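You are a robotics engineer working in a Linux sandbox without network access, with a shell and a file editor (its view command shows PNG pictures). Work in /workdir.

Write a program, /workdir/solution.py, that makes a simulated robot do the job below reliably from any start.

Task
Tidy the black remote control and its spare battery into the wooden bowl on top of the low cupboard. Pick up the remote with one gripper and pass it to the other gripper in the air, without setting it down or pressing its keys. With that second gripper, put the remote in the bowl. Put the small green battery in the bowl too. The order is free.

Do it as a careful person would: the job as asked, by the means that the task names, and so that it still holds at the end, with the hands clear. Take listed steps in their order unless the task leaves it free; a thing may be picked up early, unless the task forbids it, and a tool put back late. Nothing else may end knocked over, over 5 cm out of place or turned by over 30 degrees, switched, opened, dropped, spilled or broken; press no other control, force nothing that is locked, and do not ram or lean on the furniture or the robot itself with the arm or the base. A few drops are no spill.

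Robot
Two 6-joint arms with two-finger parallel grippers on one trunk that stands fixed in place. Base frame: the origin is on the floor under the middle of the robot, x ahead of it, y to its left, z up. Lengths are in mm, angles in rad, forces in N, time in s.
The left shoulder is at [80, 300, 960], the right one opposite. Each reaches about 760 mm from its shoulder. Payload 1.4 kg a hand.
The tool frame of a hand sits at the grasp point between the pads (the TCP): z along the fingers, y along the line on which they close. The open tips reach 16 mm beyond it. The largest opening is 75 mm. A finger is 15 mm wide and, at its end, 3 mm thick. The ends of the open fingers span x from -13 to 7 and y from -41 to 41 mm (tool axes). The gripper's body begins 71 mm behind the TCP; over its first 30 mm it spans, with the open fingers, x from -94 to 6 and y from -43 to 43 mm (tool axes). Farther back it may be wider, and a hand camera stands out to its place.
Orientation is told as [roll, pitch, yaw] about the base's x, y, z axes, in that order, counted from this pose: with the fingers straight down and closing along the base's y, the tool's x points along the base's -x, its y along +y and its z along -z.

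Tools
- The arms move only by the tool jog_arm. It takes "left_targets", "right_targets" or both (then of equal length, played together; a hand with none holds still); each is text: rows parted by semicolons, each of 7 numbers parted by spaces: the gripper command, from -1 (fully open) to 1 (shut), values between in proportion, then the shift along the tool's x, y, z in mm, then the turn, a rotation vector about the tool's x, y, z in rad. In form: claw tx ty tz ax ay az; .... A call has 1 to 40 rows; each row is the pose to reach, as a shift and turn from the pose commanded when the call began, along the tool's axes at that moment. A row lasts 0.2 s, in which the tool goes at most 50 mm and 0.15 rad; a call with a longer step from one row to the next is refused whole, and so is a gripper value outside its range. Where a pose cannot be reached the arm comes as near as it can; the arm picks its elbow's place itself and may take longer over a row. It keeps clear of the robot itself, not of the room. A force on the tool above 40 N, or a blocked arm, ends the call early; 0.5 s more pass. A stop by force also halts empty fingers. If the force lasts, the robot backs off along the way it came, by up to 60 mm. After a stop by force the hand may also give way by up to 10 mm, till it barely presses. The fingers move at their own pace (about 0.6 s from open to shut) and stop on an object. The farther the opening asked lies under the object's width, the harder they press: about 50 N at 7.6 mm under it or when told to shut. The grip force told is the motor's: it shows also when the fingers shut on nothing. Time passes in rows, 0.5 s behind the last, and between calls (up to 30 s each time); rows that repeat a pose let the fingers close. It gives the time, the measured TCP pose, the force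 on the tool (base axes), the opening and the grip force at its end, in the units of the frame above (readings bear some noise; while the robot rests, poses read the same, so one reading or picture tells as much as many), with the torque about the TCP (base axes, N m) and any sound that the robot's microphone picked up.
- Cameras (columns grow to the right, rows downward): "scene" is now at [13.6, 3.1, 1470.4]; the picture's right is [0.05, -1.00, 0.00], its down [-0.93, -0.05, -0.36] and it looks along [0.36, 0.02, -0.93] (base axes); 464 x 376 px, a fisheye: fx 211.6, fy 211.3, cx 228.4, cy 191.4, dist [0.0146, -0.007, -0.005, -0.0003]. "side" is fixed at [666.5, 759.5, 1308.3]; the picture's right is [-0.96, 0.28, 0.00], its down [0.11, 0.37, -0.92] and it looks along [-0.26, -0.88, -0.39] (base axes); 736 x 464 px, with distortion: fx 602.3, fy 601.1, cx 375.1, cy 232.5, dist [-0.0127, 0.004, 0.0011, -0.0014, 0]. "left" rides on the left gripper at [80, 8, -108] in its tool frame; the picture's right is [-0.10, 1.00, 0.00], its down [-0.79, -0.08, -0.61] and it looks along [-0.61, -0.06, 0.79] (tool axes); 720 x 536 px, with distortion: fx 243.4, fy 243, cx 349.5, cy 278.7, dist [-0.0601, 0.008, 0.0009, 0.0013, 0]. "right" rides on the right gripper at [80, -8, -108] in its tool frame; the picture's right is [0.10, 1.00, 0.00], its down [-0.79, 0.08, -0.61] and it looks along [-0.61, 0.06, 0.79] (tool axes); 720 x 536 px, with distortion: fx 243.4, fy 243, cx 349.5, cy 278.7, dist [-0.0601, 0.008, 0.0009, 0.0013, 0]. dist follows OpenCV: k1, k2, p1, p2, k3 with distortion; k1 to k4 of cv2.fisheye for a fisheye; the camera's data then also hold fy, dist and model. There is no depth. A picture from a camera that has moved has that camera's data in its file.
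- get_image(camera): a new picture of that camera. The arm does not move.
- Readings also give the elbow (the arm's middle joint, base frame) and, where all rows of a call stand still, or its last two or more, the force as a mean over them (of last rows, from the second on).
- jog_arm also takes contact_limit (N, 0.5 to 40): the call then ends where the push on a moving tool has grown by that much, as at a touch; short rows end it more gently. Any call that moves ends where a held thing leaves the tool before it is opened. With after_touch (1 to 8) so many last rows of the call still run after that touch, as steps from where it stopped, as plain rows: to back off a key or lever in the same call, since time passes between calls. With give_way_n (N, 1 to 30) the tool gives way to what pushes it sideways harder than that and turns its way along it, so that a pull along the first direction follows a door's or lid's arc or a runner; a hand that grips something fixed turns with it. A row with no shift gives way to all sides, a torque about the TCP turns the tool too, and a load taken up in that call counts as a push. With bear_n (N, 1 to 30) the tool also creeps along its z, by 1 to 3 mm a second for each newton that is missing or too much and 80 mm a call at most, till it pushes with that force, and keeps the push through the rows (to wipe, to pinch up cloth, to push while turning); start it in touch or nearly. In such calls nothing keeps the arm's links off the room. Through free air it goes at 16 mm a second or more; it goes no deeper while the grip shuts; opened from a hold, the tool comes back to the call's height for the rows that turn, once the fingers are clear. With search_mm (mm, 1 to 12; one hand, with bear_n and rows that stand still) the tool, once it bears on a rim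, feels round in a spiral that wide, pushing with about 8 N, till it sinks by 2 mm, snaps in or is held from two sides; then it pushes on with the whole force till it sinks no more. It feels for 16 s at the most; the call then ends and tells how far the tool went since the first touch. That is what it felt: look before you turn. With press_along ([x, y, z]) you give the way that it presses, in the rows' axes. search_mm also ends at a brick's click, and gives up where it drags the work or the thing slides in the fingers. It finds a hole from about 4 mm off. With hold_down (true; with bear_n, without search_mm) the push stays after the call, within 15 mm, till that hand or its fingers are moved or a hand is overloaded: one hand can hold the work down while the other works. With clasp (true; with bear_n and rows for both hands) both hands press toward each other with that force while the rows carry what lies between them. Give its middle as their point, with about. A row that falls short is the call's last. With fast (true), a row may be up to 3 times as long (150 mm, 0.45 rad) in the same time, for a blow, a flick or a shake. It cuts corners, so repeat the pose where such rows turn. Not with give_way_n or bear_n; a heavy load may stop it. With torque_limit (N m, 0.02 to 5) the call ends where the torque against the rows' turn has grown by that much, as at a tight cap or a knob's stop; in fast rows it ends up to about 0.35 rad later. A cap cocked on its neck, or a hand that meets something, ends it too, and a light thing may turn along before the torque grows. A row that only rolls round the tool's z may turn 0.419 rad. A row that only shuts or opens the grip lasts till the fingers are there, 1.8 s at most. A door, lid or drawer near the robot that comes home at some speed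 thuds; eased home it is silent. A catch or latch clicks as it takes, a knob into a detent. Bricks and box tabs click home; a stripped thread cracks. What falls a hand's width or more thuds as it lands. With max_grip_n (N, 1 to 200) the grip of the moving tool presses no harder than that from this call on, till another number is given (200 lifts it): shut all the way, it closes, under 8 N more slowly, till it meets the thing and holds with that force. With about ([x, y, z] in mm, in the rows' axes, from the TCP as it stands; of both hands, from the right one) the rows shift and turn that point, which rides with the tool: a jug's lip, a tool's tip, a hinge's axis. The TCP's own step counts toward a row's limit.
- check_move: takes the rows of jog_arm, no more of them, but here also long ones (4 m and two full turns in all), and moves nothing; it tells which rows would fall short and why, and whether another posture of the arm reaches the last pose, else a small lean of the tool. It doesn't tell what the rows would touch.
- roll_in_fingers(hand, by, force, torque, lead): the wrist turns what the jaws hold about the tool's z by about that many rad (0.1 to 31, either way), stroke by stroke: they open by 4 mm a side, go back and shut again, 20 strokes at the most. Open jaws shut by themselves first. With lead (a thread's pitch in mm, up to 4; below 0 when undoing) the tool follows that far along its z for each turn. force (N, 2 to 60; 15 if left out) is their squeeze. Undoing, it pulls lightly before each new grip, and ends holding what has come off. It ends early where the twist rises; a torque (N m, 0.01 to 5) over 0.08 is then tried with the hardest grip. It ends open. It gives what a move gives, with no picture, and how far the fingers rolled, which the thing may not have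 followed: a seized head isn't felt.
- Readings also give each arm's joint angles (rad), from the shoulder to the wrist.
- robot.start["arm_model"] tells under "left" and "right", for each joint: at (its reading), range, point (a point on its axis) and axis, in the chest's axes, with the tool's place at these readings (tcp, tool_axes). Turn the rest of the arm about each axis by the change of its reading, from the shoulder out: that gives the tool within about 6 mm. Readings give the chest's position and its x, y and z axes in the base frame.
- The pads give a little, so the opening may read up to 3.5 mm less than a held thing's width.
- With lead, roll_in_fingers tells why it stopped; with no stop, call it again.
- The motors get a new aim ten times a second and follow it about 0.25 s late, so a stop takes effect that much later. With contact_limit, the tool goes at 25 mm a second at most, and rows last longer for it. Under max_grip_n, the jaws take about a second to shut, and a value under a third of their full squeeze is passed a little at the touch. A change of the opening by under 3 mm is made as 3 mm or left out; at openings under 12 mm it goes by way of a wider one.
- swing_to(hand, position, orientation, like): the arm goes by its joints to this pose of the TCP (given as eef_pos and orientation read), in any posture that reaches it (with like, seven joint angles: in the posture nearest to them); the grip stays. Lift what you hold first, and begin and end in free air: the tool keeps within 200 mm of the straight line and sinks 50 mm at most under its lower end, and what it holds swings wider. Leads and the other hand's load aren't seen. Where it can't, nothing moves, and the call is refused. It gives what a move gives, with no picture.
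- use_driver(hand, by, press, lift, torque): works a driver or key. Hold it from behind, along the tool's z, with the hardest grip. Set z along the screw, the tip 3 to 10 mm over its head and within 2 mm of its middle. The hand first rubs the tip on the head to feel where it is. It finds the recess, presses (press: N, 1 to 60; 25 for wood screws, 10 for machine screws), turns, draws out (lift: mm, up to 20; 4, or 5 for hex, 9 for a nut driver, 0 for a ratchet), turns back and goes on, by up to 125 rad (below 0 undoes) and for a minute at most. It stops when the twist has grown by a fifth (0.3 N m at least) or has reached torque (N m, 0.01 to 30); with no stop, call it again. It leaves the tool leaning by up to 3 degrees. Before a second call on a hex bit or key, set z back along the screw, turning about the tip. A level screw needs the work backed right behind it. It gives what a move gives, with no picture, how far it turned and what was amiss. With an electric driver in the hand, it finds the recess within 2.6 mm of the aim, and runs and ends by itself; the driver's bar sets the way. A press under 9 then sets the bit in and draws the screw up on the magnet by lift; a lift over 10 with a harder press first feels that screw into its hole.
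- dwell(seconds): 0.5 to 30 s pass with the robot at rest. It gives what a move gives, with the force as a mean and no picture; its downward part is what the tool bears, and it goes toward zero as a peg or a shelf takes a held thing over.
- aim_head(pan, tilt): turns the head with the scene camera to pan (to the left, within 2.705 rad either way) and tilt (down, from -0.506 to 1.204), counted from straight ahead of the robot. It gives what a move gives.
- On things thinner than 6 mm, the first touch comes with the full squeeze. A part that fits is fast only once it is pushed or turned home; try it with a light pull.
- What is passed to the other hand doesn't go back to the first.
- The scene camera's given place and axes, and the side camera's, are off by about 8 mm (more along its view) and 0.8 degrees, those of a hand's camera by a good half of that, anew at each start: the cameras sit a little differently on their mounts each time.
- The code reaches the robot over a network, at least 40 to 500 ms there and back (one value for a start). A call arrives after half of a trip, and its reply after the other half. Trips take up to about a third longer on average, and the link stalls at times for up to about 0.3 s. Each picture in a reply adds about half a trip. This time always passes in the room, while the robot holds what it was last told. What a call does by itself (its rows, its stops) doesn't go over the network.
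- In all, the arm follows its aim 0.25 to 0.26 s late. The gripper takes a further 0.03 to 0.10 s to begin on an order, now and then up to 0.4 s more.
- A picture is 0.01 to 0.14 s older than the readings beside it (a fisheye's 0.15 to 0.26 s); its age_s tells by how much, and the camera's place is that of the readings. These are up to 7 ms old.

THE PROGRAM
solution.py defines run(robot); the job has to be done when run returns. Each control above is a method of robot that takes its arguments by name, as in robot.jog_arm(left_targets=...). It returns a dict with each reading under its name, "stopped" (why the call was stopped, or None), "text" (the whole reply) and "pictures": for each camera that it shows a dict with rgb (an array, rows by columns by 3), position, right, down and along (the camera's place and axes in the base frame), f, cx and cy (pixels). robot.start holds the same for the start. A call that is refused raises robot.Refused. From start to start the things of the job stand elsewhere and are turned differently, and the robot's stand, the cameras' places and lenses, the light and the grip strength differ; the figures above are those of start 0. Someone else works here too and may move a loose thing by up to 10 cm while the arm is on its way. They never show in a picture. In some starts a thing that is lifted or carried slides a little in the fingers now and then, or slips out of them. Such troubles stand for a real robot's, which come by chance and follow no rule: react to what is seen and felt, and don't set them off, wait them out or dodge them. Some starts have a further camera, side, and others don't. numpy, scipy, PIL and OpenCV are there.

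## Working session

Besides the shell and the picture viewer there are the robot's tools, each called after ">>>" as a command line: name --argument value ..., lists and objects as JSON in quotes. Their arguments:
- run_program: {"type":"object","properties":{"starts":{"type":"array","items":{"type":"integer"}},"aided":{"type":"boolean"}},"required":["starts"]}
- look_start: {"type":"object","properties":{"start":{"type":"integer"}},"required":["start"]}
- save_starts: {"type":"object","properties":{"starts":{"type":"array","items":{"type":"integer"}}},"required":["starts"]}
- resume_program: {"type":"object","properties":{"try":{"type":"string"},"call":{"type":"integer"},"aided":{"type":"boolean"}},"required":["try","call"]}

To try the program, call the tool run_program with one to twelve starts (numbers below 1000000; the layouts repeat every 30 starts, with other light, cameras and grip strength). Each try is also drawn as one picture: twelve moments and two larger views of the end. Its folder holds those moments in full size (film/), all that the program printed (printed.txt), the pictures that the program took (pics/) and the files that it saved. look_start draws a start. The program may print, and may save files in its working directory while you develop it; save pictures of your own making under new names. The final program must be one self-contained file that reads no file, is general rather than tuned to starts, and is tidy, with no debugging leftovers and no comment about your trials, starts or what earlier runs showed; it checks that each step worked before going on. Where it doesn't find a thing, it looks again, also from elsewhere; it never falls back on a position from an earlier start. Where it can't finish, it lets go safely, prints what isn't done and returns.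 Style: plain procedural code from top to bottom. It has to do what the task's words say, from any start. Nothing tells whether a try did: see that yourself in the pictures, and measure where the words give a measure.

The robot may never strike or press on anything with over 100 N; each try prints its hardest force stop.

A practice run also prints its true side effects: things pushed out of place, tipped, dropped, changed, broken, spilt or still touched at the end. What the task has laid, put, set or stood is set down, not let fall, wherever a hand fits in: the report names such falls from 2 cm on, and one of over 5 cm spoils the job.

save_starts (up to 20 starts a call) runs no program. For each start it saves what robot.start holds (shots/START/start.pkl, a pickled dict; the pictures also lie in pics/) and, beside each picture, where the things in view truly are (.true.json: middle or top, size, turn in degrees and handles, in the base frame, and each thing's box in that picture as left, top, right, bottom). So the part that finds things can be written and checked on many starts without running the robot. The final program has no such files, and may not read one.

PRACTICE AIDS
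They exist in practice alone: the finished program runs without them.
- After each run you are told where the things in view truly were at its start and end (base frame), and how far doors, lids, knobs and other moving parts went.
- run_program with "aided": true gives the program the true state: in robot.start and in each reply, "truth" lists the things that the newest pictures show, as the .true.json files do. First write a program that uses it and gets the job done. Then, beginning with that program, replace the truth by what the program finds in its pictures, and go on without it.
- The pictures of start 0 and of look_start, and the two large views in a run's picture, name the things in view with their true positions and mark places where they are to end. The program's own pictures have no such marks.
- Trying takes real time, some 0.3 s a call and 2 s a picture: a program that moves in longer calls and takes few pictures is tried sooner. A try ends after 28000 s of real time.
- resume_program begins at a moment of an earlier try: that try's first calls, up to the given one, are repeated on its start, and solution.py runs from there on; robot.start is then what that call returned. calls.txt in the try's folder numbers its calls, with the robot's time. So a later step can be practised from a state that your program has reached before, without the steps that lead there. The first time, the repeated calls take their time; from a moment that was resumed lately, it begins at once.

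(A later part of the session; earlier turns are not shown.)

```bash
cd /workdir; ls; wc -l src/*.py; cat src/1_model.py src/2_motion.py
```

```text
build.sh
dev
pics
runs
shots
solution.py
src
start0
  227 src/1_model.py
  159 src/2_motion.py
  231 src/3_vision.py
  173 src/4_plan.py
  267 src/5_task.py
 1057 total
"""Tidy the remote control and its spare battery into the wooden bowl.

The battery goes in first. Then the hand far from the bowl picks up the remote by one end
and passes it to the other hand, which lays it in the bowl. The head camera finds the things
roughly; every grip and every setting down is aimed with the camera of the hand that does it.

Lengths are in mm. A pose is a 4 x 4 matrix. A thing's x runs along its length, its z is up.
"""
from functools import lru_cache
from itertools import combinations, product
from types import SimpleNamespace

import cv2
import numpy as np
from scipy.ndimage import distance_transform_edt, map_coordinates
from scipy.optimize import least_squares, minimize
from scipy.spatial import ConvexHull, cKDTree
from scipy.spatial.transform import Rotation

DEG = np.pi / 180
HANDS = ("left", "right")

# The cupboard and the things.
TOP = 800.0
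AREA = (250.0, 880.0, -520.0, 760.0)
LENGTH = {"remote": 180.0, "battery": 50.0}
WIDTH = {"remote": 48.0, "battery": 14.0}
HEIGHT = {"remote": 18.0, "battery": 14.0}
REST_Z = {"remote": TOP + 9, "battery": TOP + 7, "bowl": TOP + 110}
IN_BOWL_Z = {"remote": -29.0, "battery": -93.0}
# The bowl's profile as radius and height; its origin is the middle of the rim.
BOWL_OUTSIDE = np.array([(50, -110), (52, -100), (70, -85), (87, -65), (101, -40), (108, -12), (109, -2)], float)
BOWL_INSIDE = np.array([(0, -99), (33, -98), (50, -91), (65, -79), (81, -61), (94, -39), (101, -12), (102, 0)], float)

# The arms: shoulder, links, joint limits and the lag that friction leaves in each joint.
SIDE = {"left": 1.0, "right": -1.0}
SHOULDER = {hand: np.array([60.0, 300.0 * SIDE[hand], 960.0]) for hand in HANDS}
SHOULDER_OUT, UPPER_ARM, FOREARM, ELBOW_KINK, WRIST = 20.0, 264.0, 252.24, 0.2402, 74.0
WRIST_TO_TCP = np.array([44.0, 0.0, 166.3])
JOINT_LOW = np.array([-2.58, -1.53, 0.04, -1.53, 0.04, -2.05])
JOINT_HIGH = np.array([3.01, 2.05, 3.05, 1.53, 3.10, 2.05])
FRICTION_LAG = np.array([0.004, 0.011, 0.010, 0.007, 0.005, 0.006])
OPEN = 75.0
PINCH = np.array([1.0, 0.0, 10.0])
HOVER_FAR, HOVER_NEAR = 80.0, 38.0
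RELEASE, PRESS = 15.0, 8.0


class Setback(Exception):
    """A step did not work; the job goes on from a fresh look."""


# ---------------------------------------------------------------- geometry

def turn(x=0.0, y=0.0, z=0.0):
    return Rotation.from_rotvec([x, y, z]).as_matrix()


def turn_of(rotation):
    return Rotation.from_matrix(rotation).as_rotvec()


def pose_of(position=(0, 0, 0), rotation=np.eye(3)):
    pose = np.eye(4)
    pose[:3, :3], pose[:3, 3] = rotation, position
    return pose


def inverse(pose):
    return pose_of(-pose[:3, :3].T @ pose[:3, 3], pose[:3, :3].T)


def placed(pose, points):
    return np.asarray(points, float) @ pose[:3, :3].T + pose[:3, 3]


def shifted(pose, by):
    return pose_of(pose[:3, 3] + by, pose[:3, :3])


def turned(pose, rotation, about):
    return pose_of(about + rotation @ (pose[:3, 3] - about), rotation @ pose[:3, :3])


def backed_off(tool, distance):
    return shifted(tool, -distance * tool[:3, 2])


def apart(a, b):
    """The distance and the angle between two poses."""
    return np.linalg.norm(a[:3, 3] - b[:3, 3]), np.linalg.norm(turn_of(a[:3, :3].T @ b[:3, :3]))


def unit(vectors):
    return vectors / np.linalg.norm(vectors, axis=-1, keepdims=True)


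def attitude(yaw=0.0, tilt=0.0, roll=0.0):
    """Tool axes with the fingers down; tilt swings them towards the yaw direction, camera low."""
    return turn(z=yaw) @ turn(x=roll) @ turn(y=-tilt) @ np.diag([-1.0, 1.0, -1.0])


def box(xs, ys, zs):
    return np.array(list(product(xs, ys, zs)), float)


def ring(radius, count):
    angles = np.arange(count) * 2 * np.pi / count
    return radius * np.c_[np.cos(angles), np.sin(angles)]


def filled(parts, spacing):
    """Points spread through convex parts that are given by their corners."""
    points = np.vstack([np.linspace(a, b, 2 + int(np.linalg.norm(b - a) / spacing))
                        for part in parts for a, b in combinations(part, 2)])
    points = np.vstack([*parts, points])
    return points[np.unique(np.round(points / spacing), axis=0, return_index=True)[1]]


CORNERS = {
    "remote": np.vstack([box((-90, 90), (-20, 20), (-6, 6)), box((-86, 86), (-24, 24), (-6, 6)),
                         box((-86, 86), (-21, 21), (-9, 9))]),
    "battery": np.array([(x, y, z) for x in (-24.3, 24.3) for y, z in ring(6.9, 16)]),
    "bowl": np.array([(x, y, z) for radius, z in BOWL_OUTSIDE for x, y in ring(radius, 48)]),
}
BODY = {name: filled([box((-LENGTH[name] / 2, LENGTH[name] / 2), (-WIDTH[name] / 2, WIDTH[name] / 2),
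                          (-HEIGHT[name] / 2, HEIGHT[name] / 2))], 10) for name in LENGTH}


def hand_parts(gap):
    """The fingers, their heels, the body and the wrist as convex parts, in the tool's axes."""
    parts = []
    for side in (-1, 1):
        inner, tip, outer = side * gap / 2, side * (gap / 2 + 3), side * (gap / 2 + 22)
        parts.append(np.vstack([box((-3, 8), (inner, tip), (15,)), box((-57, 8), (inner, outer), (-48, -70))]))
        parts.append(box((-95, -57), (inner, outer), (-56, -70)))
    return parts + [box((-94, 8), (-43, 43), (-66, -101)), box((-74, -14), (-29, 29), (-101, -200))]


@lru_cache(maxsize=None)
def hand_cloud(gap):
    camera = [box((79, 100), (-17, 17), (-110, -130)), box((-14, 80), (0,), (-120,))]
    return filled(hand_parts(gap) + camera, 12)


def bowl_distances(profile, hollow):
    """A table, by radius and height, of the distance to the bowl from within it or from outside."""
    radius, height = np.meshgrid(np.arange(300.0), np.arange(-150.0, 200.0), indexing="ij")
    within = radius < np.interp(height, profile[:, 1], profile[:, 0])
    free = (within if hollow else ~within) | (height > 0)
    return distance_transform_edt(free) - distance_transform_edt(~free)


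BOWL_DISTANCE = {True: bowl_distances(BOWL_INSIDE, True), False: bowl_distances(BOWL_OUTSIDE, False)}


def bowl_clearance(points, middle, hollow=False):
    offset = points - middle
    place = [np.hypot(offset[..., 0], offset[..., 1]), offset[..., 2] + 150]
    return map_coordinates(BOWL_DISTANCE[hollow], place, order=1, mode="nearest").min(axis=-1)


def thing_clearance(points, name, pose):
    half = np.array([LENGTH[name], WIDTH[name], HEIGHT[name] + 6]) / 2
    beyond = np.abs(placed(inverse(pose), points)) - half
    return (np.linalg.norm(np.maximum(beyond, 0), axis=1) + np.minimum(beyond.max(axis=1), 0)).min()


# ---------------------------------------------------------------- kinematics

def tool_at(hand, joints):
    swing, shoulder, elbow, pitch, yaw, roll = joints
    plane = turn(z=-SIDE[hand] * swing)
    bend, down = shoulder + elbow - ELBOW_KINK, shoulder + elbow + pitch - np.pi / 2
    out = SHOULDER_OUT + UPPER_ARM * np.sin(shoulder) + FOREARM * np.sin(bend) + WRIST * np.cos(down)
    up = UPPER_ARM * np.cos(shoulder) + FOREARM * np.cos(bend) - WRIST * np.sin(down)
    axes = (plane @ turn(y=down) @ turn(z=SIDE[hand] * (yaw - np.pi / 2)) @ turn(y=np.pi / 2)
            @ turn(z=-SIDE[hand] * roll))
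    return pose_of(SHOULDER[hand] + plane @ [out, 0, up] + axes @ WRIST_TO_TCP, axes)


def joints_for(hand, tool):
    """The joint angles for a tool pose, and the spare reach in mm (negative: out of reach)."""
    wrist = tool[:3, 3] - tool[:3, :3] @ WRIST_TO_TCP - SHOULDER[hand]
    swing = np.arctan2(wrist[1], wrist[0])
    x, _, z = (turn(z=-swing) @ tool[:3, :3]).T
    down = np.arctan2(-z[2], z[0])
    level = np.array([-np.sin(down), 0, -np.cos(down)])
    roll = np.arctan2(level @ np.cross(x, z), level @ x)
    out = np.hypot(wrist[0], wrist[1]) - SHOULDER_OUT - WRIST * np.cos(down)
    up = wrist[2] + WRIST * np.sin(down)
    span = np.hypot(out, up)
    bend = np.arccos(np.clip((span ** 2 - UPPER_ARM ** 2 - FOREARM ** 2) / (2 * UPPER_ARM * FOREARM), -1, 1))
    shoulder = np.arctan2(out, up) - np.arctan2(FOREARM * np.sin(bend), UPPER_ARM + FOREARM * np.cos(bend))
    elbow = bend + ELBOW_KINK
    joints = np.array([-SIDE[hand] * swing, shoulder, elbow, down + np.pi / 2 - shoulder - elbow,
                       np.pi / 2 + SIDE[hand] * np.arcsin(np.clip(z[1], -1, 1)), -SIDE[hand] * roll])
    to_limit = min((joints - JOINT_LOW).min(), (JOINT_HIGH - joints).min())
    return joints, min(UPPER_ARM + FOREARM - span, 130 * to_limit)


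def spare_reach(hand, tool):
    return joints_for(hand, tool)[1]


def outward(hand, position):
    return unit((position - SHOULDER[hand]) * [1, 1, 0])


def bearing(hand, position):
    x, y, _ = outward(hand, position)
    return np.arctan2(y, x)


def raised(hand, tool, rise):
    """The pose that much higher, tipped outwards and then drawn in as far as the reach demands."""
    tool = shifted(tool, [0, 0, rise])
    out = outward(hand, tool[:3, 3])
    for _ in range(60):
        if spare_reach(hand, tool) >= 7:
            break
        if tool[:3, 2] @ out < 0.5:
            tool = turned(tool, turn(*(1.5 * DEG * np.cross(out, [0, 0, 1]))), tool[:3, 3])
        else:
            tool = shifted(tool, -5 * out)
    return tool


# ---------------------------------------------------------------- moving

def other(hand):
    return "left" if hand == "right" else "right"


def read_tool(rig, hand):
    rotation = Rotation.from_euler("xyz", rig.now[hand + "_orientation"]).as_matrix() @ attitude()
    return pose_of(rig.now[hand + "_eef_pos"], rotation)


def read_joints(rig, hand):
    return np.delete(np.array(rig.now[hand + "_joint angles"], float), 2)


def read_gap(rig, hand):
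    return float(rig.now[hand + "_finger_gap"])


def play(rig, hand, tools):
    """Send tool poses as rows. A call that ends early is a setback."""
    claw = 1 - 2 * rig.opening[hand] / OPEN
    for first in range(0, len(tools), 40):
        batch = tools[first:first + 40]
        steps = [inverse(rig.command[hand]) @ tool for tool in batch]
        rows = "; ".join(" ".join(f"{value:.4f}" for value in (claw, *step[:3, 3], *turn_of(step[:3, :3])))
                         for step in steps)
        rig.now = rig.robot.jog_arm(**{hand + "_targets": rows})
        rig.command[hand] = batch[-1]
        if rig.now["stopped"]:
            rig.command[hand] = read_tool(rig, hand)
            rig.adrift.add(hand)
            raise Setback(rig.now["stopped"])


def set_opening(rig, hand, opening):
    rig.opening[hand] = float(np.clip(opening, 0, OPEN))
    play(rig, hand, [rig.command[hand]])


def pin_command(rig, hand):
    """Make the commanded pose known again, by an absolute move to where the hand is."""
    tool = read_tool(rig, hand)
    orientation = Rotation.from_matrix(tool[:3, :3] @ attitude()).as_euler("xyz")
    try:
        rig.now = rig.robot.swing_to(hand=hand, position=tool[:3, 3].tolist(), orientation=orientation.tolist())
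    except rig.robot.Refused:
        return
    rig.command[hand] = tool
    rig.adrift.discard(hand)


def joint_path(hand, stops, step):
    """Joint angles from stop to stop, the tool going at most about step mm from one to the next."""
    path = []
    for a, b in zip(stops, stops[1:]):
        tools = [tool_at(hand, a + (b - a) * share) for share in np.linspace(0, 1, 5)]
        distance, angle = np.max([apart(p, q) for p, q in zip(tools, tools[1:])], axis=0) * 4
        count = int(max(distance, angle * 270) / step) + 1
        path += [a + (b - a) * share for share in np.arange(1, count + 1) / count]
    return path


def move(rig, hand, *tools, step=20.0):
    """Move through the poses; each joint's command leads by what its friction holds back."""
    stops = [read_joints(rig, hand)] + [joints_for(hand, tool)[0] for tool in tools]
    lead = joints_for(hand, rig.command[hand])[0] - stops[0]
    if hand in rig.adrift:
        stops[0], lead = stops[0] + lead, np.zeros(6)
    rows = []
    for a, b in zip(stops, stops[1:]):
        way = np.sign(b - a) * (np.abs(b - a) > 0.002)
        lead = way * np.clip(way * lead, FRICTION_LAG, 2 * FRICTION_LAG)
        rows += [tool_at(hand, joints + lead) for joints in joint_path(hand, [a, b], step)]
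    play(rig, hand, rows)


def settle(rig, hand, tool, within=2.5):
    for _ in range(2):
        distance, angle = apart(read_tool(rig, hand), tool)
        if distance < within and angle < 1.2 * DEG:
            return
        move(rig, hand, tool)


def straight(a, b, step=15.0):
    """Poses on the straight line from a to b, without a itself."""
    count = int(apart(a, b)[0] / step) + 1
    swing = turn_of(b[:3, :3] @ a[:3, :3].T)
    return [pose_of(a[:3, 3] + (b[:3, 3] - a[:3, 3]) * share, turn(*(swing * share)) @ a[:3, :3])
            for share in np.arange(1, count + 1) / count]


def slide(rig, hand, tool, step=15.0):
    move(rig, hand, *straight(read_tool(rig, hand), tool, step), step=1.2 * step)


def load_cloud(rig, hand):
    """Points of the hand and of what it holds, in the tool's axes."""
    cloud = hand_cloud(5 * round(read_gap(rig, hand) / 5))
    if rig.held[hand]:
        cloud = np.vstack([cloud, placed(rig.in_hand[hand], BODY[rig.held[hand]])])
    return cloud


def clear_of_things(rig, points, ignore=None):
    """How far the points stay from the robot's stand and from the things on the top."""
    clearance = np.maximum(points[:, 0] - 160, points[:, 2] - 930).min()
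    for name, pose in rig.seen.items():
        if name != ignore:
            clearance = min(clearance, bowl_clearance(points, pose[:3, 3]) if name == "bowl"
                            else thing_clearance(points, name, pose))
    return clearance


def lifted_clear(rig, hand, tool, height):
    """The pose raised until the hand and its load are wholly above that height."""
    cloud, high = load_cloud(rig, hand), tool
    for rise in range(5, 250, 10):
        if placed(high, cloud)[:, 2].min() >= height:
            break
        high = raised(hand, tool, rise)
    return high


def travel(rig, hand, goal):
    """Go to a pose in free air: directly if that way is clear, else over the top of things."""
    if hand in rig.adrift:
        pin_command(rig, hand)
    here, cloud = read_tool(rig, hand), load_cloud(rig, hand)
    other_hand = cKDTree(placed(read_tool(rig, other(hand)), load_cloud(rig, other(hand))))

    def clearance(tool):
        points = placed(tool, cloud)
        return min(points[:, 2].min() - TOP, clear_of_things(rig, points), other_hand.query(points)[0].min() - 15)

    def worst(route):
        stops = [joints_for(hand, tool)[0] for tool in (here, *route)]
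        return min(clearance(tool_at(hand, joints)) for joints in joint_path(hand, stops, 15))

    routes = [[goal]]
    for height in (TOP + 60, TOP + 140, TOP + 180):
        up, down = lifted_clear(rig, hand, here, height), lifted_clear(rig, hand, goal, height)
        routes += [[up, goal], [down, goal], [up, down, goal]]
    routes.append([up, parking(hand), down, goal])
    enough = min(30, clearance(here), clearance(goal)) - 4
    route = next((route for route in routes if worst(route) >= enough), None) or max(routes, key=worst)
    move(rig, hand, *route, step=22.0 if rig.held[hand] else 32.0)


def parking(hand):
    return pose_of([310, 400 * SIDE[hand], 990], attitude(20 * DEG * SIDE[hand], 8 * DEG))


def park(rig, hand):
    if apart(read_tool(rig, hand), parking(hand))[0] > 25:
        travel(rig, hand, parking(hand))
```

```bash
cd /workdir; cat src/3_vision.py
```

```text
# ---------------------------------------------------------------- seeing

def stated_camera(picture):
    return pose_of(picture["position"], np.array([picture["right"], picture["down"], picture["along"]]).T)


def pixels(picture, points):
    """Where points in the camera's axes show in its picture, and whether they do."""
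    x, y, z = np.moveaxis(points, -1, 0)
    k, off_axis = picture["dist"], np.hypot(x, y) + 1e-9
    angle = np.arctan2(off_axis, z)
    if picture["model"] == "fisheye":
        scale = angle * (1 + sum(k[i] * angle ** (2 * i + 2) for i in range(4))) / off_axis
        u, v = x * scale, y * scale
    else:
        depth = np.maximum(z, 0.35 * off_axis)
        x, y = x / depth, y / depth
        r2 = x * x + y * y
        scale = 1 + k[0] * r2 + k[1] * r2 ** 2 + k[4] * r2 ** 3
        u = x * scale + 2 * k[2] * x * y + k[3] * (r2 + 2 * x * x)
        v = y * scale + k[2] * (r2 + 2 * y * y) + 2 * k[3] * x * y
    u, v = u * picture["f"] + picture["cx"], v * picture["fy"] + picture["cy"]
    rows, columns = picture["rgb"].shape[:2]
    return np.stack([u, v], axis=-1), (angle < 66 * DEG) & (u > 2) & (v > 2) & (u < columns - 3) & (v < rows - 3)


def sample(image, at):
    return map_coordinates(image, [at[..., 1], at[..., 0]], order=1, mode="nearest")


def brightness(picture):
    return cv2.GaussianBlur(np.sqrt(picture["rgb"][..., 0].astype(np.float32)), (0, 0), 0.7)


def warmth(picture):
    """High on wood, whether lit or shaded, and low on the battery's green and white."""
    red, green, blue = cv2.split(cv2.GaussianBlur(picture["rgb"].astype(np.float32), (0, 0), 0.7))
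    return 10 * np.clip(np.minimum((red - blue) / (red + blue + 20), 0.2 + 2 * (red - green) / (red + green + 20)), 0.03, 0.4)


def nudged(pose, change):
    return pose @ pose_of(change[:3], turn(*change[3:]))


def fit_outline(picture, field, hidden, pose, outline, spread, trials):
    """Fit a body's pose in the camera's axes so that its outline lies on steps up in the field.

    outline(pose) gives points on the outline, and beside each a point just outside the body.
    spread is how far each of the six coordinates is expected to be off; trials are changes
    to try first. Gives the pose and the share of the visible outline that was found.
    """
    def drawn(at, points, beside):
        edge, shown = pixels(picture, placed(at, points))
        return edge, unit(pixels(picture, placed(at, beside))[0] - edge + 1e-9), shown & (sample(hidden, edge) < 0.5)

    def contrast(change):
        edge, normal, shown = drawn(nudged(pose, change), *first)
        step = np.clip(sample(field, edge + 3 * normal) - sample(field, edge - 3 * normal), -1, 2.5)
        return np.where(shown, step, 0.8).mean() - 0.01 * np.sum((change / spread) ** 2)

    first = outline(pose)
    change = max(trials, key=contrast)
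    for reach in (7, 5, 3, 2):
        points, beside = outline(nudged(pose, change))
        edge, normal, shown = drawn(nudged(pose, change), points, beside)
        if shown.sum() < 12:
            return pose, 0.0
        offsets = np.arange(-reach - 1, reach + 1.1, 0.5)
        across = edge[:, None] + offsets[:, None] * normal[:, None]
        profile = sample(field, across)
        steps = (profile[:, 4:] - profile[:, :-4]) * (sample(hidden, across[:, 2:-2]) < 0.5)
        peak = np.maximum(steps - 0.7 * steps.max(axis=1, keepdims=True), 0) + 1e-9
        target = edge + normal * (peak @ offsets[2:-2] / peak.sum(axis=1))[:, None]
        weight = shown * np.clip(steps.max(axis=1) / 1.2, 0, 1)

        def misses(change):
            return np.sum((pixels(picture, placed(nudged(pose, change), points))[0] - target) * normal, axis=1)

        change = least_squares(lambda c: np.r_[weight * misses(c) / 1.2, c / spread], change,
                               x_scale=spread, loss="soft_l1").x
    matched = (weight > 0.4) & (np.abs(misses(change)) < 1.6)
    return nudged(pose, change), matched.sum() / max(shown.sum(), 0.45 * len(shown))


def shifts(xs, ys, zs=(0,), yaws=(0,), pitches=(0,)):
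    return [np.array([x, y, z, 0, pitch * DEG, yaw * DEG]) for x, y, z, yaw, pitch in product(xs, ys, zs, yaws, pitches)]


def finger_outline(_):
    points, beside = [], []
    for side in (-1, 1):
        tip, kink, shoulder = np.array([(8.0, 39.2, 12.3), (8.3, 43.7, -14.4), (8.5, 58.5, -50)]) * [1, side, 1]
        back = np.array([(-6.4, 36.7, 10), (-35.5, 38.2, -23)]) * [1, side, 1]
        for a, b, count, away in ((tip, kink, 6, side), (kink, shoulder, 10, side), (*back, 10, -side)):
            along = a + np.linspace(0.1, 0.9, count)[:, None] * (b - a)
            points += list(along)
            beside += list(along + [0, 0.5 * away, 0])
        points += [tip - [0, 0.8 * side, 0]] * 2
        beside += [tip - [0, 0.8 * side, -0.5]] * 2
    return np.array(points), np.array(beside)


def thing_outline(name):
    corners = CORNERS[name]

    def outline(pose):
        eye = inverse(pose)[:3, 3]
        ahead = unit(corners.mean(axis=0) - eye)
        sideways = np.linalg.svd(ahead[None])[2][1:]
        flat = (corners - eye) @ sideways.T / np.maximum((corners - eye) @ ahead, 1)[:, None]
        loop = corners[ConvexHull(flat).vertices]
        loop = np.vstack([loop, loop[:1]])
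        seen_length = np.linalg.norm(np.diff(unit(loop - eye), axis=0), axis=1)
        stations = np.r_[0, np.cumsum(seen_length)]
        at = (np.arange(100) + 0.5) / 100 * stations[-1]
        points = np.array([np.interp(at, stations, coordinate) for coordinate in loop.T]).T
        normal = unit(np.cross(np.diff(loop, axis=0)[np.searchsorted(stations, at) - 1], points - eye))
        return points, points - 0.5 * normal * np.sign(normal @ ahead)[:, None]

    return outline


def calibrate(rig, hand, picture):
    """Find how the hand's camera sits on its mount from its picture of the open fingers."""
    grid = np.arange(-12, 12.1, 2)
    tool, found = fit_outline(picture, brightness(picture), np.zeros(picture["rgb"].shape[:2]),
                              inverse(stated_camera(picture)) @ read_tool(rig, hand), finger_outline,
                              np.array([6, 6, 6, 0.3 * DEG, 0.3 * DEG, 0.3 * DEG]), shifts(grid, grid, grid))
    if found > rig.mount_quality[hand]:
        rig.mount[hand], rig.mount_quality[hand] = inverse(tool), found


def look(rig, camera):
    """A new picture with its camera's pose, and a mask of what the hands cover in it."""
    picture = rig.robot.get_image(camera=camera)["pictures"][camera]
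    if camera in HANDS and rig.mount_quality[camera] < 0.85 and read_gap(rig, camera) > OPEN - 1:
        calibrate(rig, camera, picture)
    pose = read_tool(rig, camera) @ rig.mount[camera] if camera in HANDS else stated_camera(picture)
    view = SimpleNamespace(picture=picture, pose=pose, hidden=np.zeros(picture["rgb"].shape[:2], np.float32))
    for hand in HANDS:
        for part in hand_parts(read_gap(rig, hand)):
            hide(view, placed(read_tool(rig, hand), part), 4 if hand == camera else 6)
    return view


def hide(view, corners, margin):
    at, shown = pixels(view.picture, placed(inverse(view.pose), corners))
    if shown.any():
        hull = cv2.convexHull(at.round().astype(np.int32))
        cv2.fillConvexPoly(view.hidden, hull, 1)
        cv2.polylines(view.hidden, [hull], True, 1, 2 * margin)


def top_view(view, height, cell):
    """The picture laid on a level plane: each cell's place, and what kind of surface shows there."""
    x, y = np.meshgrid(np.arange(*AREA[:2], cell), np.arange(*AREA[2:], cell), indexing="ij")
    places = np.stack([x, y, np.full_like(x, height)], axis=-1)
    at, shown = pixels(view.picture, placed(inverse(view.pose), places))
    shown &= (sample(view.hidden, at) < 0.5) & (unit(places - view.pose[:3, 3])[..., 2] < -0.2)
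    rgb = cv2.GaussianBlur(view.picture["rgb"].astype(np.float32), (0, 0), 0.6)
    colours = np.array([sample(rgb[..., channel], at) + 8 for channel in range(3)])
    red, green, blue = colours
    orange = shown & (red > 1.3 * blue) & (green > 0.62 * red) & (green < 0.95 * red) & (green > 1.1 * blue)
    wood = np.percentile(colours[:, orange], 70, axis=1) if orange.sum() > 100 else np.array([180.0, 140.0, 90.0])
    red, green, blue = colours / wood[:, None, None]
    dark = shown & (red < 0.55) & (green < 0.55)
    beside_black = cv2.dilate((dark & (blue > 1.4 * red)).astype(np.uint8), stencil(cell, 30, 30, None).astype(np.uint8))
    return SimpleNamespace(
        places=places, shown=shown, cell=cell,
        wood=orange & (red > 0.7),
        bowl=orange & (red < 0.72),
        remote=dark & (beside_black > 0),
        battery=shown & (green > 1.25 * red) & (blue < 1.25 * green) & (green > 0.25))


def stencil(cell, length, width, yaw):
    """A mask for a rectangle at that yaw, or for a disc if there is no yaw."""
    half = int(np.hypot(length, width) / 2 / cell) + 1
    x, y = np.mgrid[-half:half + 1, -half:half + 1] * cell
    if yaw is None:
        return (np.hypot(x, y) <= length / 2).astype(np.float32)
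    along, across = x * np.cos(yaw) + y * np.sin(yaw), y * np.cos(yaw) - x * np.sin(yaw)
    return ((np.abs(along) <= length / 2) & (np.abs(across) <= width / 2)).astype(np.float32)


def spot(view, name, near=None, within=np.inf):
    """A rough pose of the thing where it rests on the top, or None."""
    flat = top_view(view, REST_Z[name], 2.0 if name == "battery" else 4.0)
    match = getattr(flat, name).astype(np.float32)
    length, width, border = {"remote": (180, 48, 50), "battery": (34, 14, 40), "bowl": (215, 215, 60)}[name]
    layers = np.dstack([match, flat.shown, (flat.wood | flat.bowl if name == "battery" else flat.wood)])
    allowed = np.linalg.norm(flat.places[..., :2] - (0 if near is None else near[:2]), axis=-1) <= within
    best = (0.55, None)
    for yaw in [None] if name == "bowl" else np.arange(0, 180, 10) * DEG:
        inner, outer = stencil(flat.cell, length, width, yaw), stencil(flat.cell, length + border, width + border, yaw)
        core, whole = (cv2.filter2D(layers, -1, mask, borderType=cv2.BORDER_CONSTANT) for mask in (inner, outer))
        rim = whole - core
        filled_in = core[..., 0] / np.maximum(core[..., 1], 0.55 * inner.sum())
        around = rim / np.maximum(rim[..., 1:2], 0.4 * (outer.sum() - inner.sum()))
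        score = allowed * (filled_in * np.minimum(1, 0.3 + 1.2 * around[..., 2]) - 0.8 * around[..., 0])
        cell = np.unravel_index(score.argmax(), score.shape)
        if score[cell] > best[0]:
            best = (score[cell], pose_of(flat.places[cell], turn(z=yaw or 0.0)))
    return best[1]


def measure(view, name, guess, spread, trials):
    """The thing's pose fitted to its outline, and the share of the outline that was found."""
    field = warmth(view.picture) if name == "battery" else brightness(view.picture)
    spread = np.array(spread, float) * [1, 1, 1, DEG, DEG, DEG]
    pose, found = fit_outline(view.picture, field, view.hidden, inverse(view.pose) @ guess,
                              thing_outline(name), spread, trials)
    return view.pose @ pose, found


def locate(view, name, before=None, by_hand=False):
    """The pose of a thing that rests on the top, or None. A hand's camera may be out of level."""
    height, lean = (2, 3) if by_hand else (1, 0.1)
    spread, trials = {
        "remote": ((25, 25, height, lean, lean, 10), shifts(range(-16, 17, 4), range(-8, 9, 2), yaws=(-6, -3, 0, 3, 6))),
        "battery": ((20, 20, 0.7, 0.1, 0.1, 15), shifts(range(-12, 13, 3), range(-4, 5, 1), yaws=(-8, -4, 0, 4, 8))),
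        "bowl": ((30, 30, height, lean, lean, 0.1), shifts(range(-24, 25, 3), range(-24, 25, 3),
                                                          (-12, -6, 0, 6, 12) if by_hand else (0,))),
    }[name]
    guesses = [spot(view, name) if before is None else spot(view, name, before[:3, 3], 140), before]
    fits = [measure(view, name, guess, spread, trials) for guess in guesses if guess is not None]
    pose, found = max(fits, key=lambda fit: fit[1], default=(None, 0.0))
    if found < (0.7 if before is None and name != "bowl" else 0.5):
        return None
    return pose @ pose_of(rotation=turn(z=np.pi)) if before is not None and pose[:3, 0] @ before[:3, 0] < 0 else pose
```

```bash
cd /workdir; cat src/4_plan.py
```

```text
# ---------------------------------------------------------------- planning

def lack(value, wanted):
    """A cost for falling short of what is wanted."""
    return max(wanted - value, 0.0) ** 2


def cheapest(cost, starts, steps):
    """The parameters of the lowest cost, searched from the most promising starts."""
    starts = sorted((np.array(start, float) for start in starts), key=cost)[:3]
    fits = [minimize(cost, start, method="Nelder-Mead",
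                     options={"initial_simplex": np.vstack([start, start + np.diag(steps)]), "maxfev": 400})
            for start in starts]
    return min(fits, key=lambda fit: fit.fun).x


def hover(tool, distance):
    """The pose from which the hand comes in: partly back along its fingers, partly up."""
    return shifted(tool, distance * unit(np.array([0, 0, 1.0]) - tool[:3, 2]))


def grip_on(name, along, yaw, tilt, roll=0):
    """The tool's pose in a thing's axes, that far behind its middle, the tips level with its underside."""
    heading = turn(z=yaw * DEG)[:, 0]
    axes = attitude(yaw * DEG, tilt * DEG, roll * DEG)
    position = -along * heading - axes @ PINCH
    position[2] = -HEIGHT[name] / 2 - (box((-3, 8), (-WIDTH[name] / 2, WIDTH[name] / 2), (15,)) @ axes[2]).min()
    return pose_of(position, axes)


def grip_options(name, to_pass):
    """Ways to take a lying thing, each with its cost. A remote to be passed is taken close to one end."""
    if name == "battery":
        return [(grip_on(name, 0, side + skew, tilt, roll), (skew / 18) ** 2 + (tilt / 35) ** 2 + (roll / 16) ** 2)
                for side, skew, tilt, roll in product((0, 180), (-30, -15, 0, 15, 30), range(-15, 46, 10), range(-30, 31, 6))
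                if abs(roll) < 25 or tilt < 30]
    along, tilts, best = (68, (34, 38, 42, 46), 37) if to_pass else (53, (5, 15, 25, 35), 22)
    return [(grip_on(name, along, side, tilt, roll), ((tilt - best) / 10) ** 2 + (roll / 5) ** 2)
            for side, tilt, roll in product((0, 180), tilts, (-9, -5, 0, 5, 9))]


def opening_for(name, grip):
    """How far the fingers open to come down round a thing; less if they lean sideways."""
    along, _, up = np.abs(grip[:3, 1])
    return OPEN if name == "remote" else WIDTH[name] + 30 * along + max(26 - 30 * up, 13)


def squared_up(grip):
    """A thing's pose in the tool's axes once the shut fingers have turned it square to them."""
    in_hand = inverse(grip)
    along = unit(in_hand[:3, 0] * [1, 0, 1])
    across = np.array([0, np.sign(in_hand[1, 1]), 0])
    return pose_of(in_hand[:3, 3], np.column_stack([along, across, np.cross(along, across)]))


def plan_grip(rig, hand, name):
    """The cost of the best grip that is in reach and clear of the other things, and that grip or None."""
    cloud = hand_cloud(OPEN)
    best = (np.inf, None)
    for grip, cost in sorted(grip_options(name, hand == rig.giver), key=lambda option: option[1]):
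        tool = rig.seen[name] @ grip
        if cost >= best[0]:
            break
        reach = min(spare_reach(hand, tool), spare_reach(hand, hover(tool, HOVER_FAR)) + 4)
        if reach < 5:
            continue
        room = min(clear_of_things(rig, placed(hover(tool, distance), cloud), name) for distance in (0, HOVER_FAR / 2))
        cost += lack(reach, 25) / 80 + lack(room, 35) / 100
        if room > 8 and cost < best[0]:
            best = (cost, grip)
    return best


def plan_in_bowl(rig, hand, name):
    """The tool's pose for laying what it holds in the bowl, or None; and the height left to fall."""
    middle, grip = rig.seen["bowl"][:3, 3], inverse(rig.in_hand[hand])
    cloud = hand_cloud(5 * round(read_gap(rig, hand) / 5) + RELEASE)
    tips, rest = cloud[cloud[:, 2] > -8], cloud[cloud[:, 2] <= -8]
    corners = box((-LENGTH[name] / 2, LENGTH[name] / 2), (-WIDTH[name] / 2, WIDTH[name] / 2), (-HEIGHT[name] / 2, HEIGHT[name] / 2))

    def tool_for(x, y, z, yaw, slope, roll):
        return pose_of(middle + [x, y, z], turn(z=yaw * DEG) @ turn(y=slope * DEG) @ turn(x=roll * DEG)) @ grip

    def margins(tool):
        load = placed(tool @ rig.in_hand[hand], corners)
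        return SimpleNamespace(
            reach=min(spare_reach(hand, tool), spare_reach(hand, shifted(tool, [0, 0, 55]))),
            rest=bowl_clearance(placed(tool, rest), middle, True), tips=bowl_clearance(placed(tool, tips), middle, True),
            ends=bowl_clearance(load.reshape(2, 4, 3), middle, True),
            top=load[:, 2].max() - middle[2])

    def cost(values):
        x, y, z, _, slope, roll = values
        margin = margins(tool_for(*values))
        common = lack(margin.reach, 20) / 15 + lack(margin.rest, 18) / 10 + lack(margin.tips, 2) + lack(min(margin.ends), 0)
        if name == "battery":
            return common + ((z - depth) / 5) ** 2 + (x * x + y * y) / 400 + (slope / 25) ** 2 + (roll / 25) ** 2
        return (common + np.sum(margin.ends ** 2) + (x * x + y * y) / 60 + lack(-margin.top, 12) / 10
                + (slope / 10) ** 2 + (roll / 5) ** 2)

    depth, leans = IN_BOWL_Z[name], (-30, -15, 0, 15, 30) if name == "battery" else (0,)
    starts = [(0, 0, depth + 4, yaw, slope, roll) for yaw, slope, roll in product(range(0, 360, 20), leans, leans)]
    tool = tool_for(*cheapest(cost, starts, (12, 12, 5, 20, 8, 8)))
    margin = margins(tool)
    fall = (tool @ rig.in_hand[hand])[2, 3] - middle[2] - depth
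    return (tool, fall) if margin.reach > 3 and margin.rest > 3 and fall < 35 else (None, np.inf)


def taking_grip(rig, remote):
    """The second hand's grip on the end of the remote that the first hand leaves free."""
    given = inverse(remote) @ read_tool(rig, rig.giver)
    return shifted(grip_on("remote", 53, 180 * (given[0, 3] < 0), 25), [0, 0, -6])


def plan_meeting(rig):
    """The remote's pose for the pass: low, over the bare top, and in easy reach of both hands."""
    giver, taker = rig.giver, other(rig.giver)
    given = inverse(rig.in_hand[giver])
    taken = taking_grip(rig, read_tool(rig, giver) @ rig.in_hand[giver])
    cloud = np.vstack([placed(given, hand_cloud(OPEN)), placed(taken, hand_cloud(OPEN)), BODY["remote"]])

    def remote_at(x, y, z, yaw):
        return pose_of([x, y, z], turn(z=yaw * DEG))

    def cost(values):
        remote = remote_at(*values)
        reach = min(spare_reach(hand, hover(remote @ grip, distance))
                    for hand, grip in ((giver, given), (taker, taken)) for distance in (0, HOVER_FAR))
        body = placed(remote, BODY["remote"])
        beside_bowl = np.linalg.norm((body - rig.seen["bowl"][:3, 3])[:, :2], axis=1).min() - BOWL_OUTSIDE[-1, 0]
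        return (lack(reach, 30) / 20 + lack(clear_of_things(rig, placed(remote, cloud)), 40) / 30
                + lack(beside_bowl, 35) / 60 + lack(body[:, 0].min(), 440) / 150
                + lack(values[2], TOP + 70) / 20 + ((values[2] - TOP - 70) / 40) ** 2)

    starts = product((470,), range(-180, 181, 60), (TOP + 80,), range(0, 360, 30))
    return remote_at(*cheapest(cost, starts, (20, 30, 20, 15)))


def plan_set_down(rig, hand):
    """The tool's pose for laying the battery down within the other hand's reach, so that it cannot roll off."""
    grip, fetcher = inverse(rig.in_hand[hand]), other(hand)

    def battery_at(x, y, yaw):
        return pose_of([x, y, REST_Z["battery"]], turn(z=yaw * DEG))

    def cost(values):
        battery = battery_at(*values)
        fetched = battery @ grip_on("battery", 0, 180 * (battery[0, 0] < 0), 20)
        reach = min(spare_reach(hand, hover(battery @ grip, HOVER_FAR)), spare_reach(hand, battery @ grip),
                    spare_reach(fetcher, hover(fetched, HOVER_FAR)))
        room = min(clear_of_things(rig, placed(tool, hand_cloud(OPEN))) for tool in (battery @ grip, fetched))
        return lack(reach, 25) / 20 + lack(room, 40) / 30 + lack(values[0], 490) / 150 + 20 * battery[1, 0] ** 2

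    return battery_at(*cheapest(cost, product((480,), range(-120, 121, 40), range(0, 360, 30)), (20, 30, 20))) @ grip


def plan_hook(rig, hand, name):
    """A pose of the shut fingers behind a thing, to draw it nearer from; or None."""
    pose = rig.seen[name]
    out = outward(hand, pose[:3, 3])
    along, across, _ = np.abs(out @ pose[:3, :3]) + 1e-6
    best = (np.inf, None)
    for end, lean, spin in product((-58, 58) if name == "remote" else (0,), (15, 25, 35, 45), (-75, -40, 0, 40, 75)):
        behind = min((LENGTH[name] / 2 - abs(end)) / along, WIDTH[name] / 2 / across) + 12 + HEIGHT[name] * lean / 60
        axes = attitude(bearing(hand, pose[:3, 3]), lean * DEG) @ turn(z=spin * DEG)
        tip = placed(pose, [end, 0, 7 - HEIGHT[name] / 2]) + behind * out
        tool = pose_of(tip - 15 * axes[:, 2], axes)
        reach = spare_reach(hand, shifted(tool, [0, 0, HOVER_NEAR]))
        cost = lack(reach, 20) / 20 + (lean / 20) ** 2 + (spin / 40) ** 2
        if reach > 3 and cost < best[0] and clear_of_things(rig, placed(tool, hand_cloud(0)), name) > 12:
            best = (cost, tool)
    return best[1]
```

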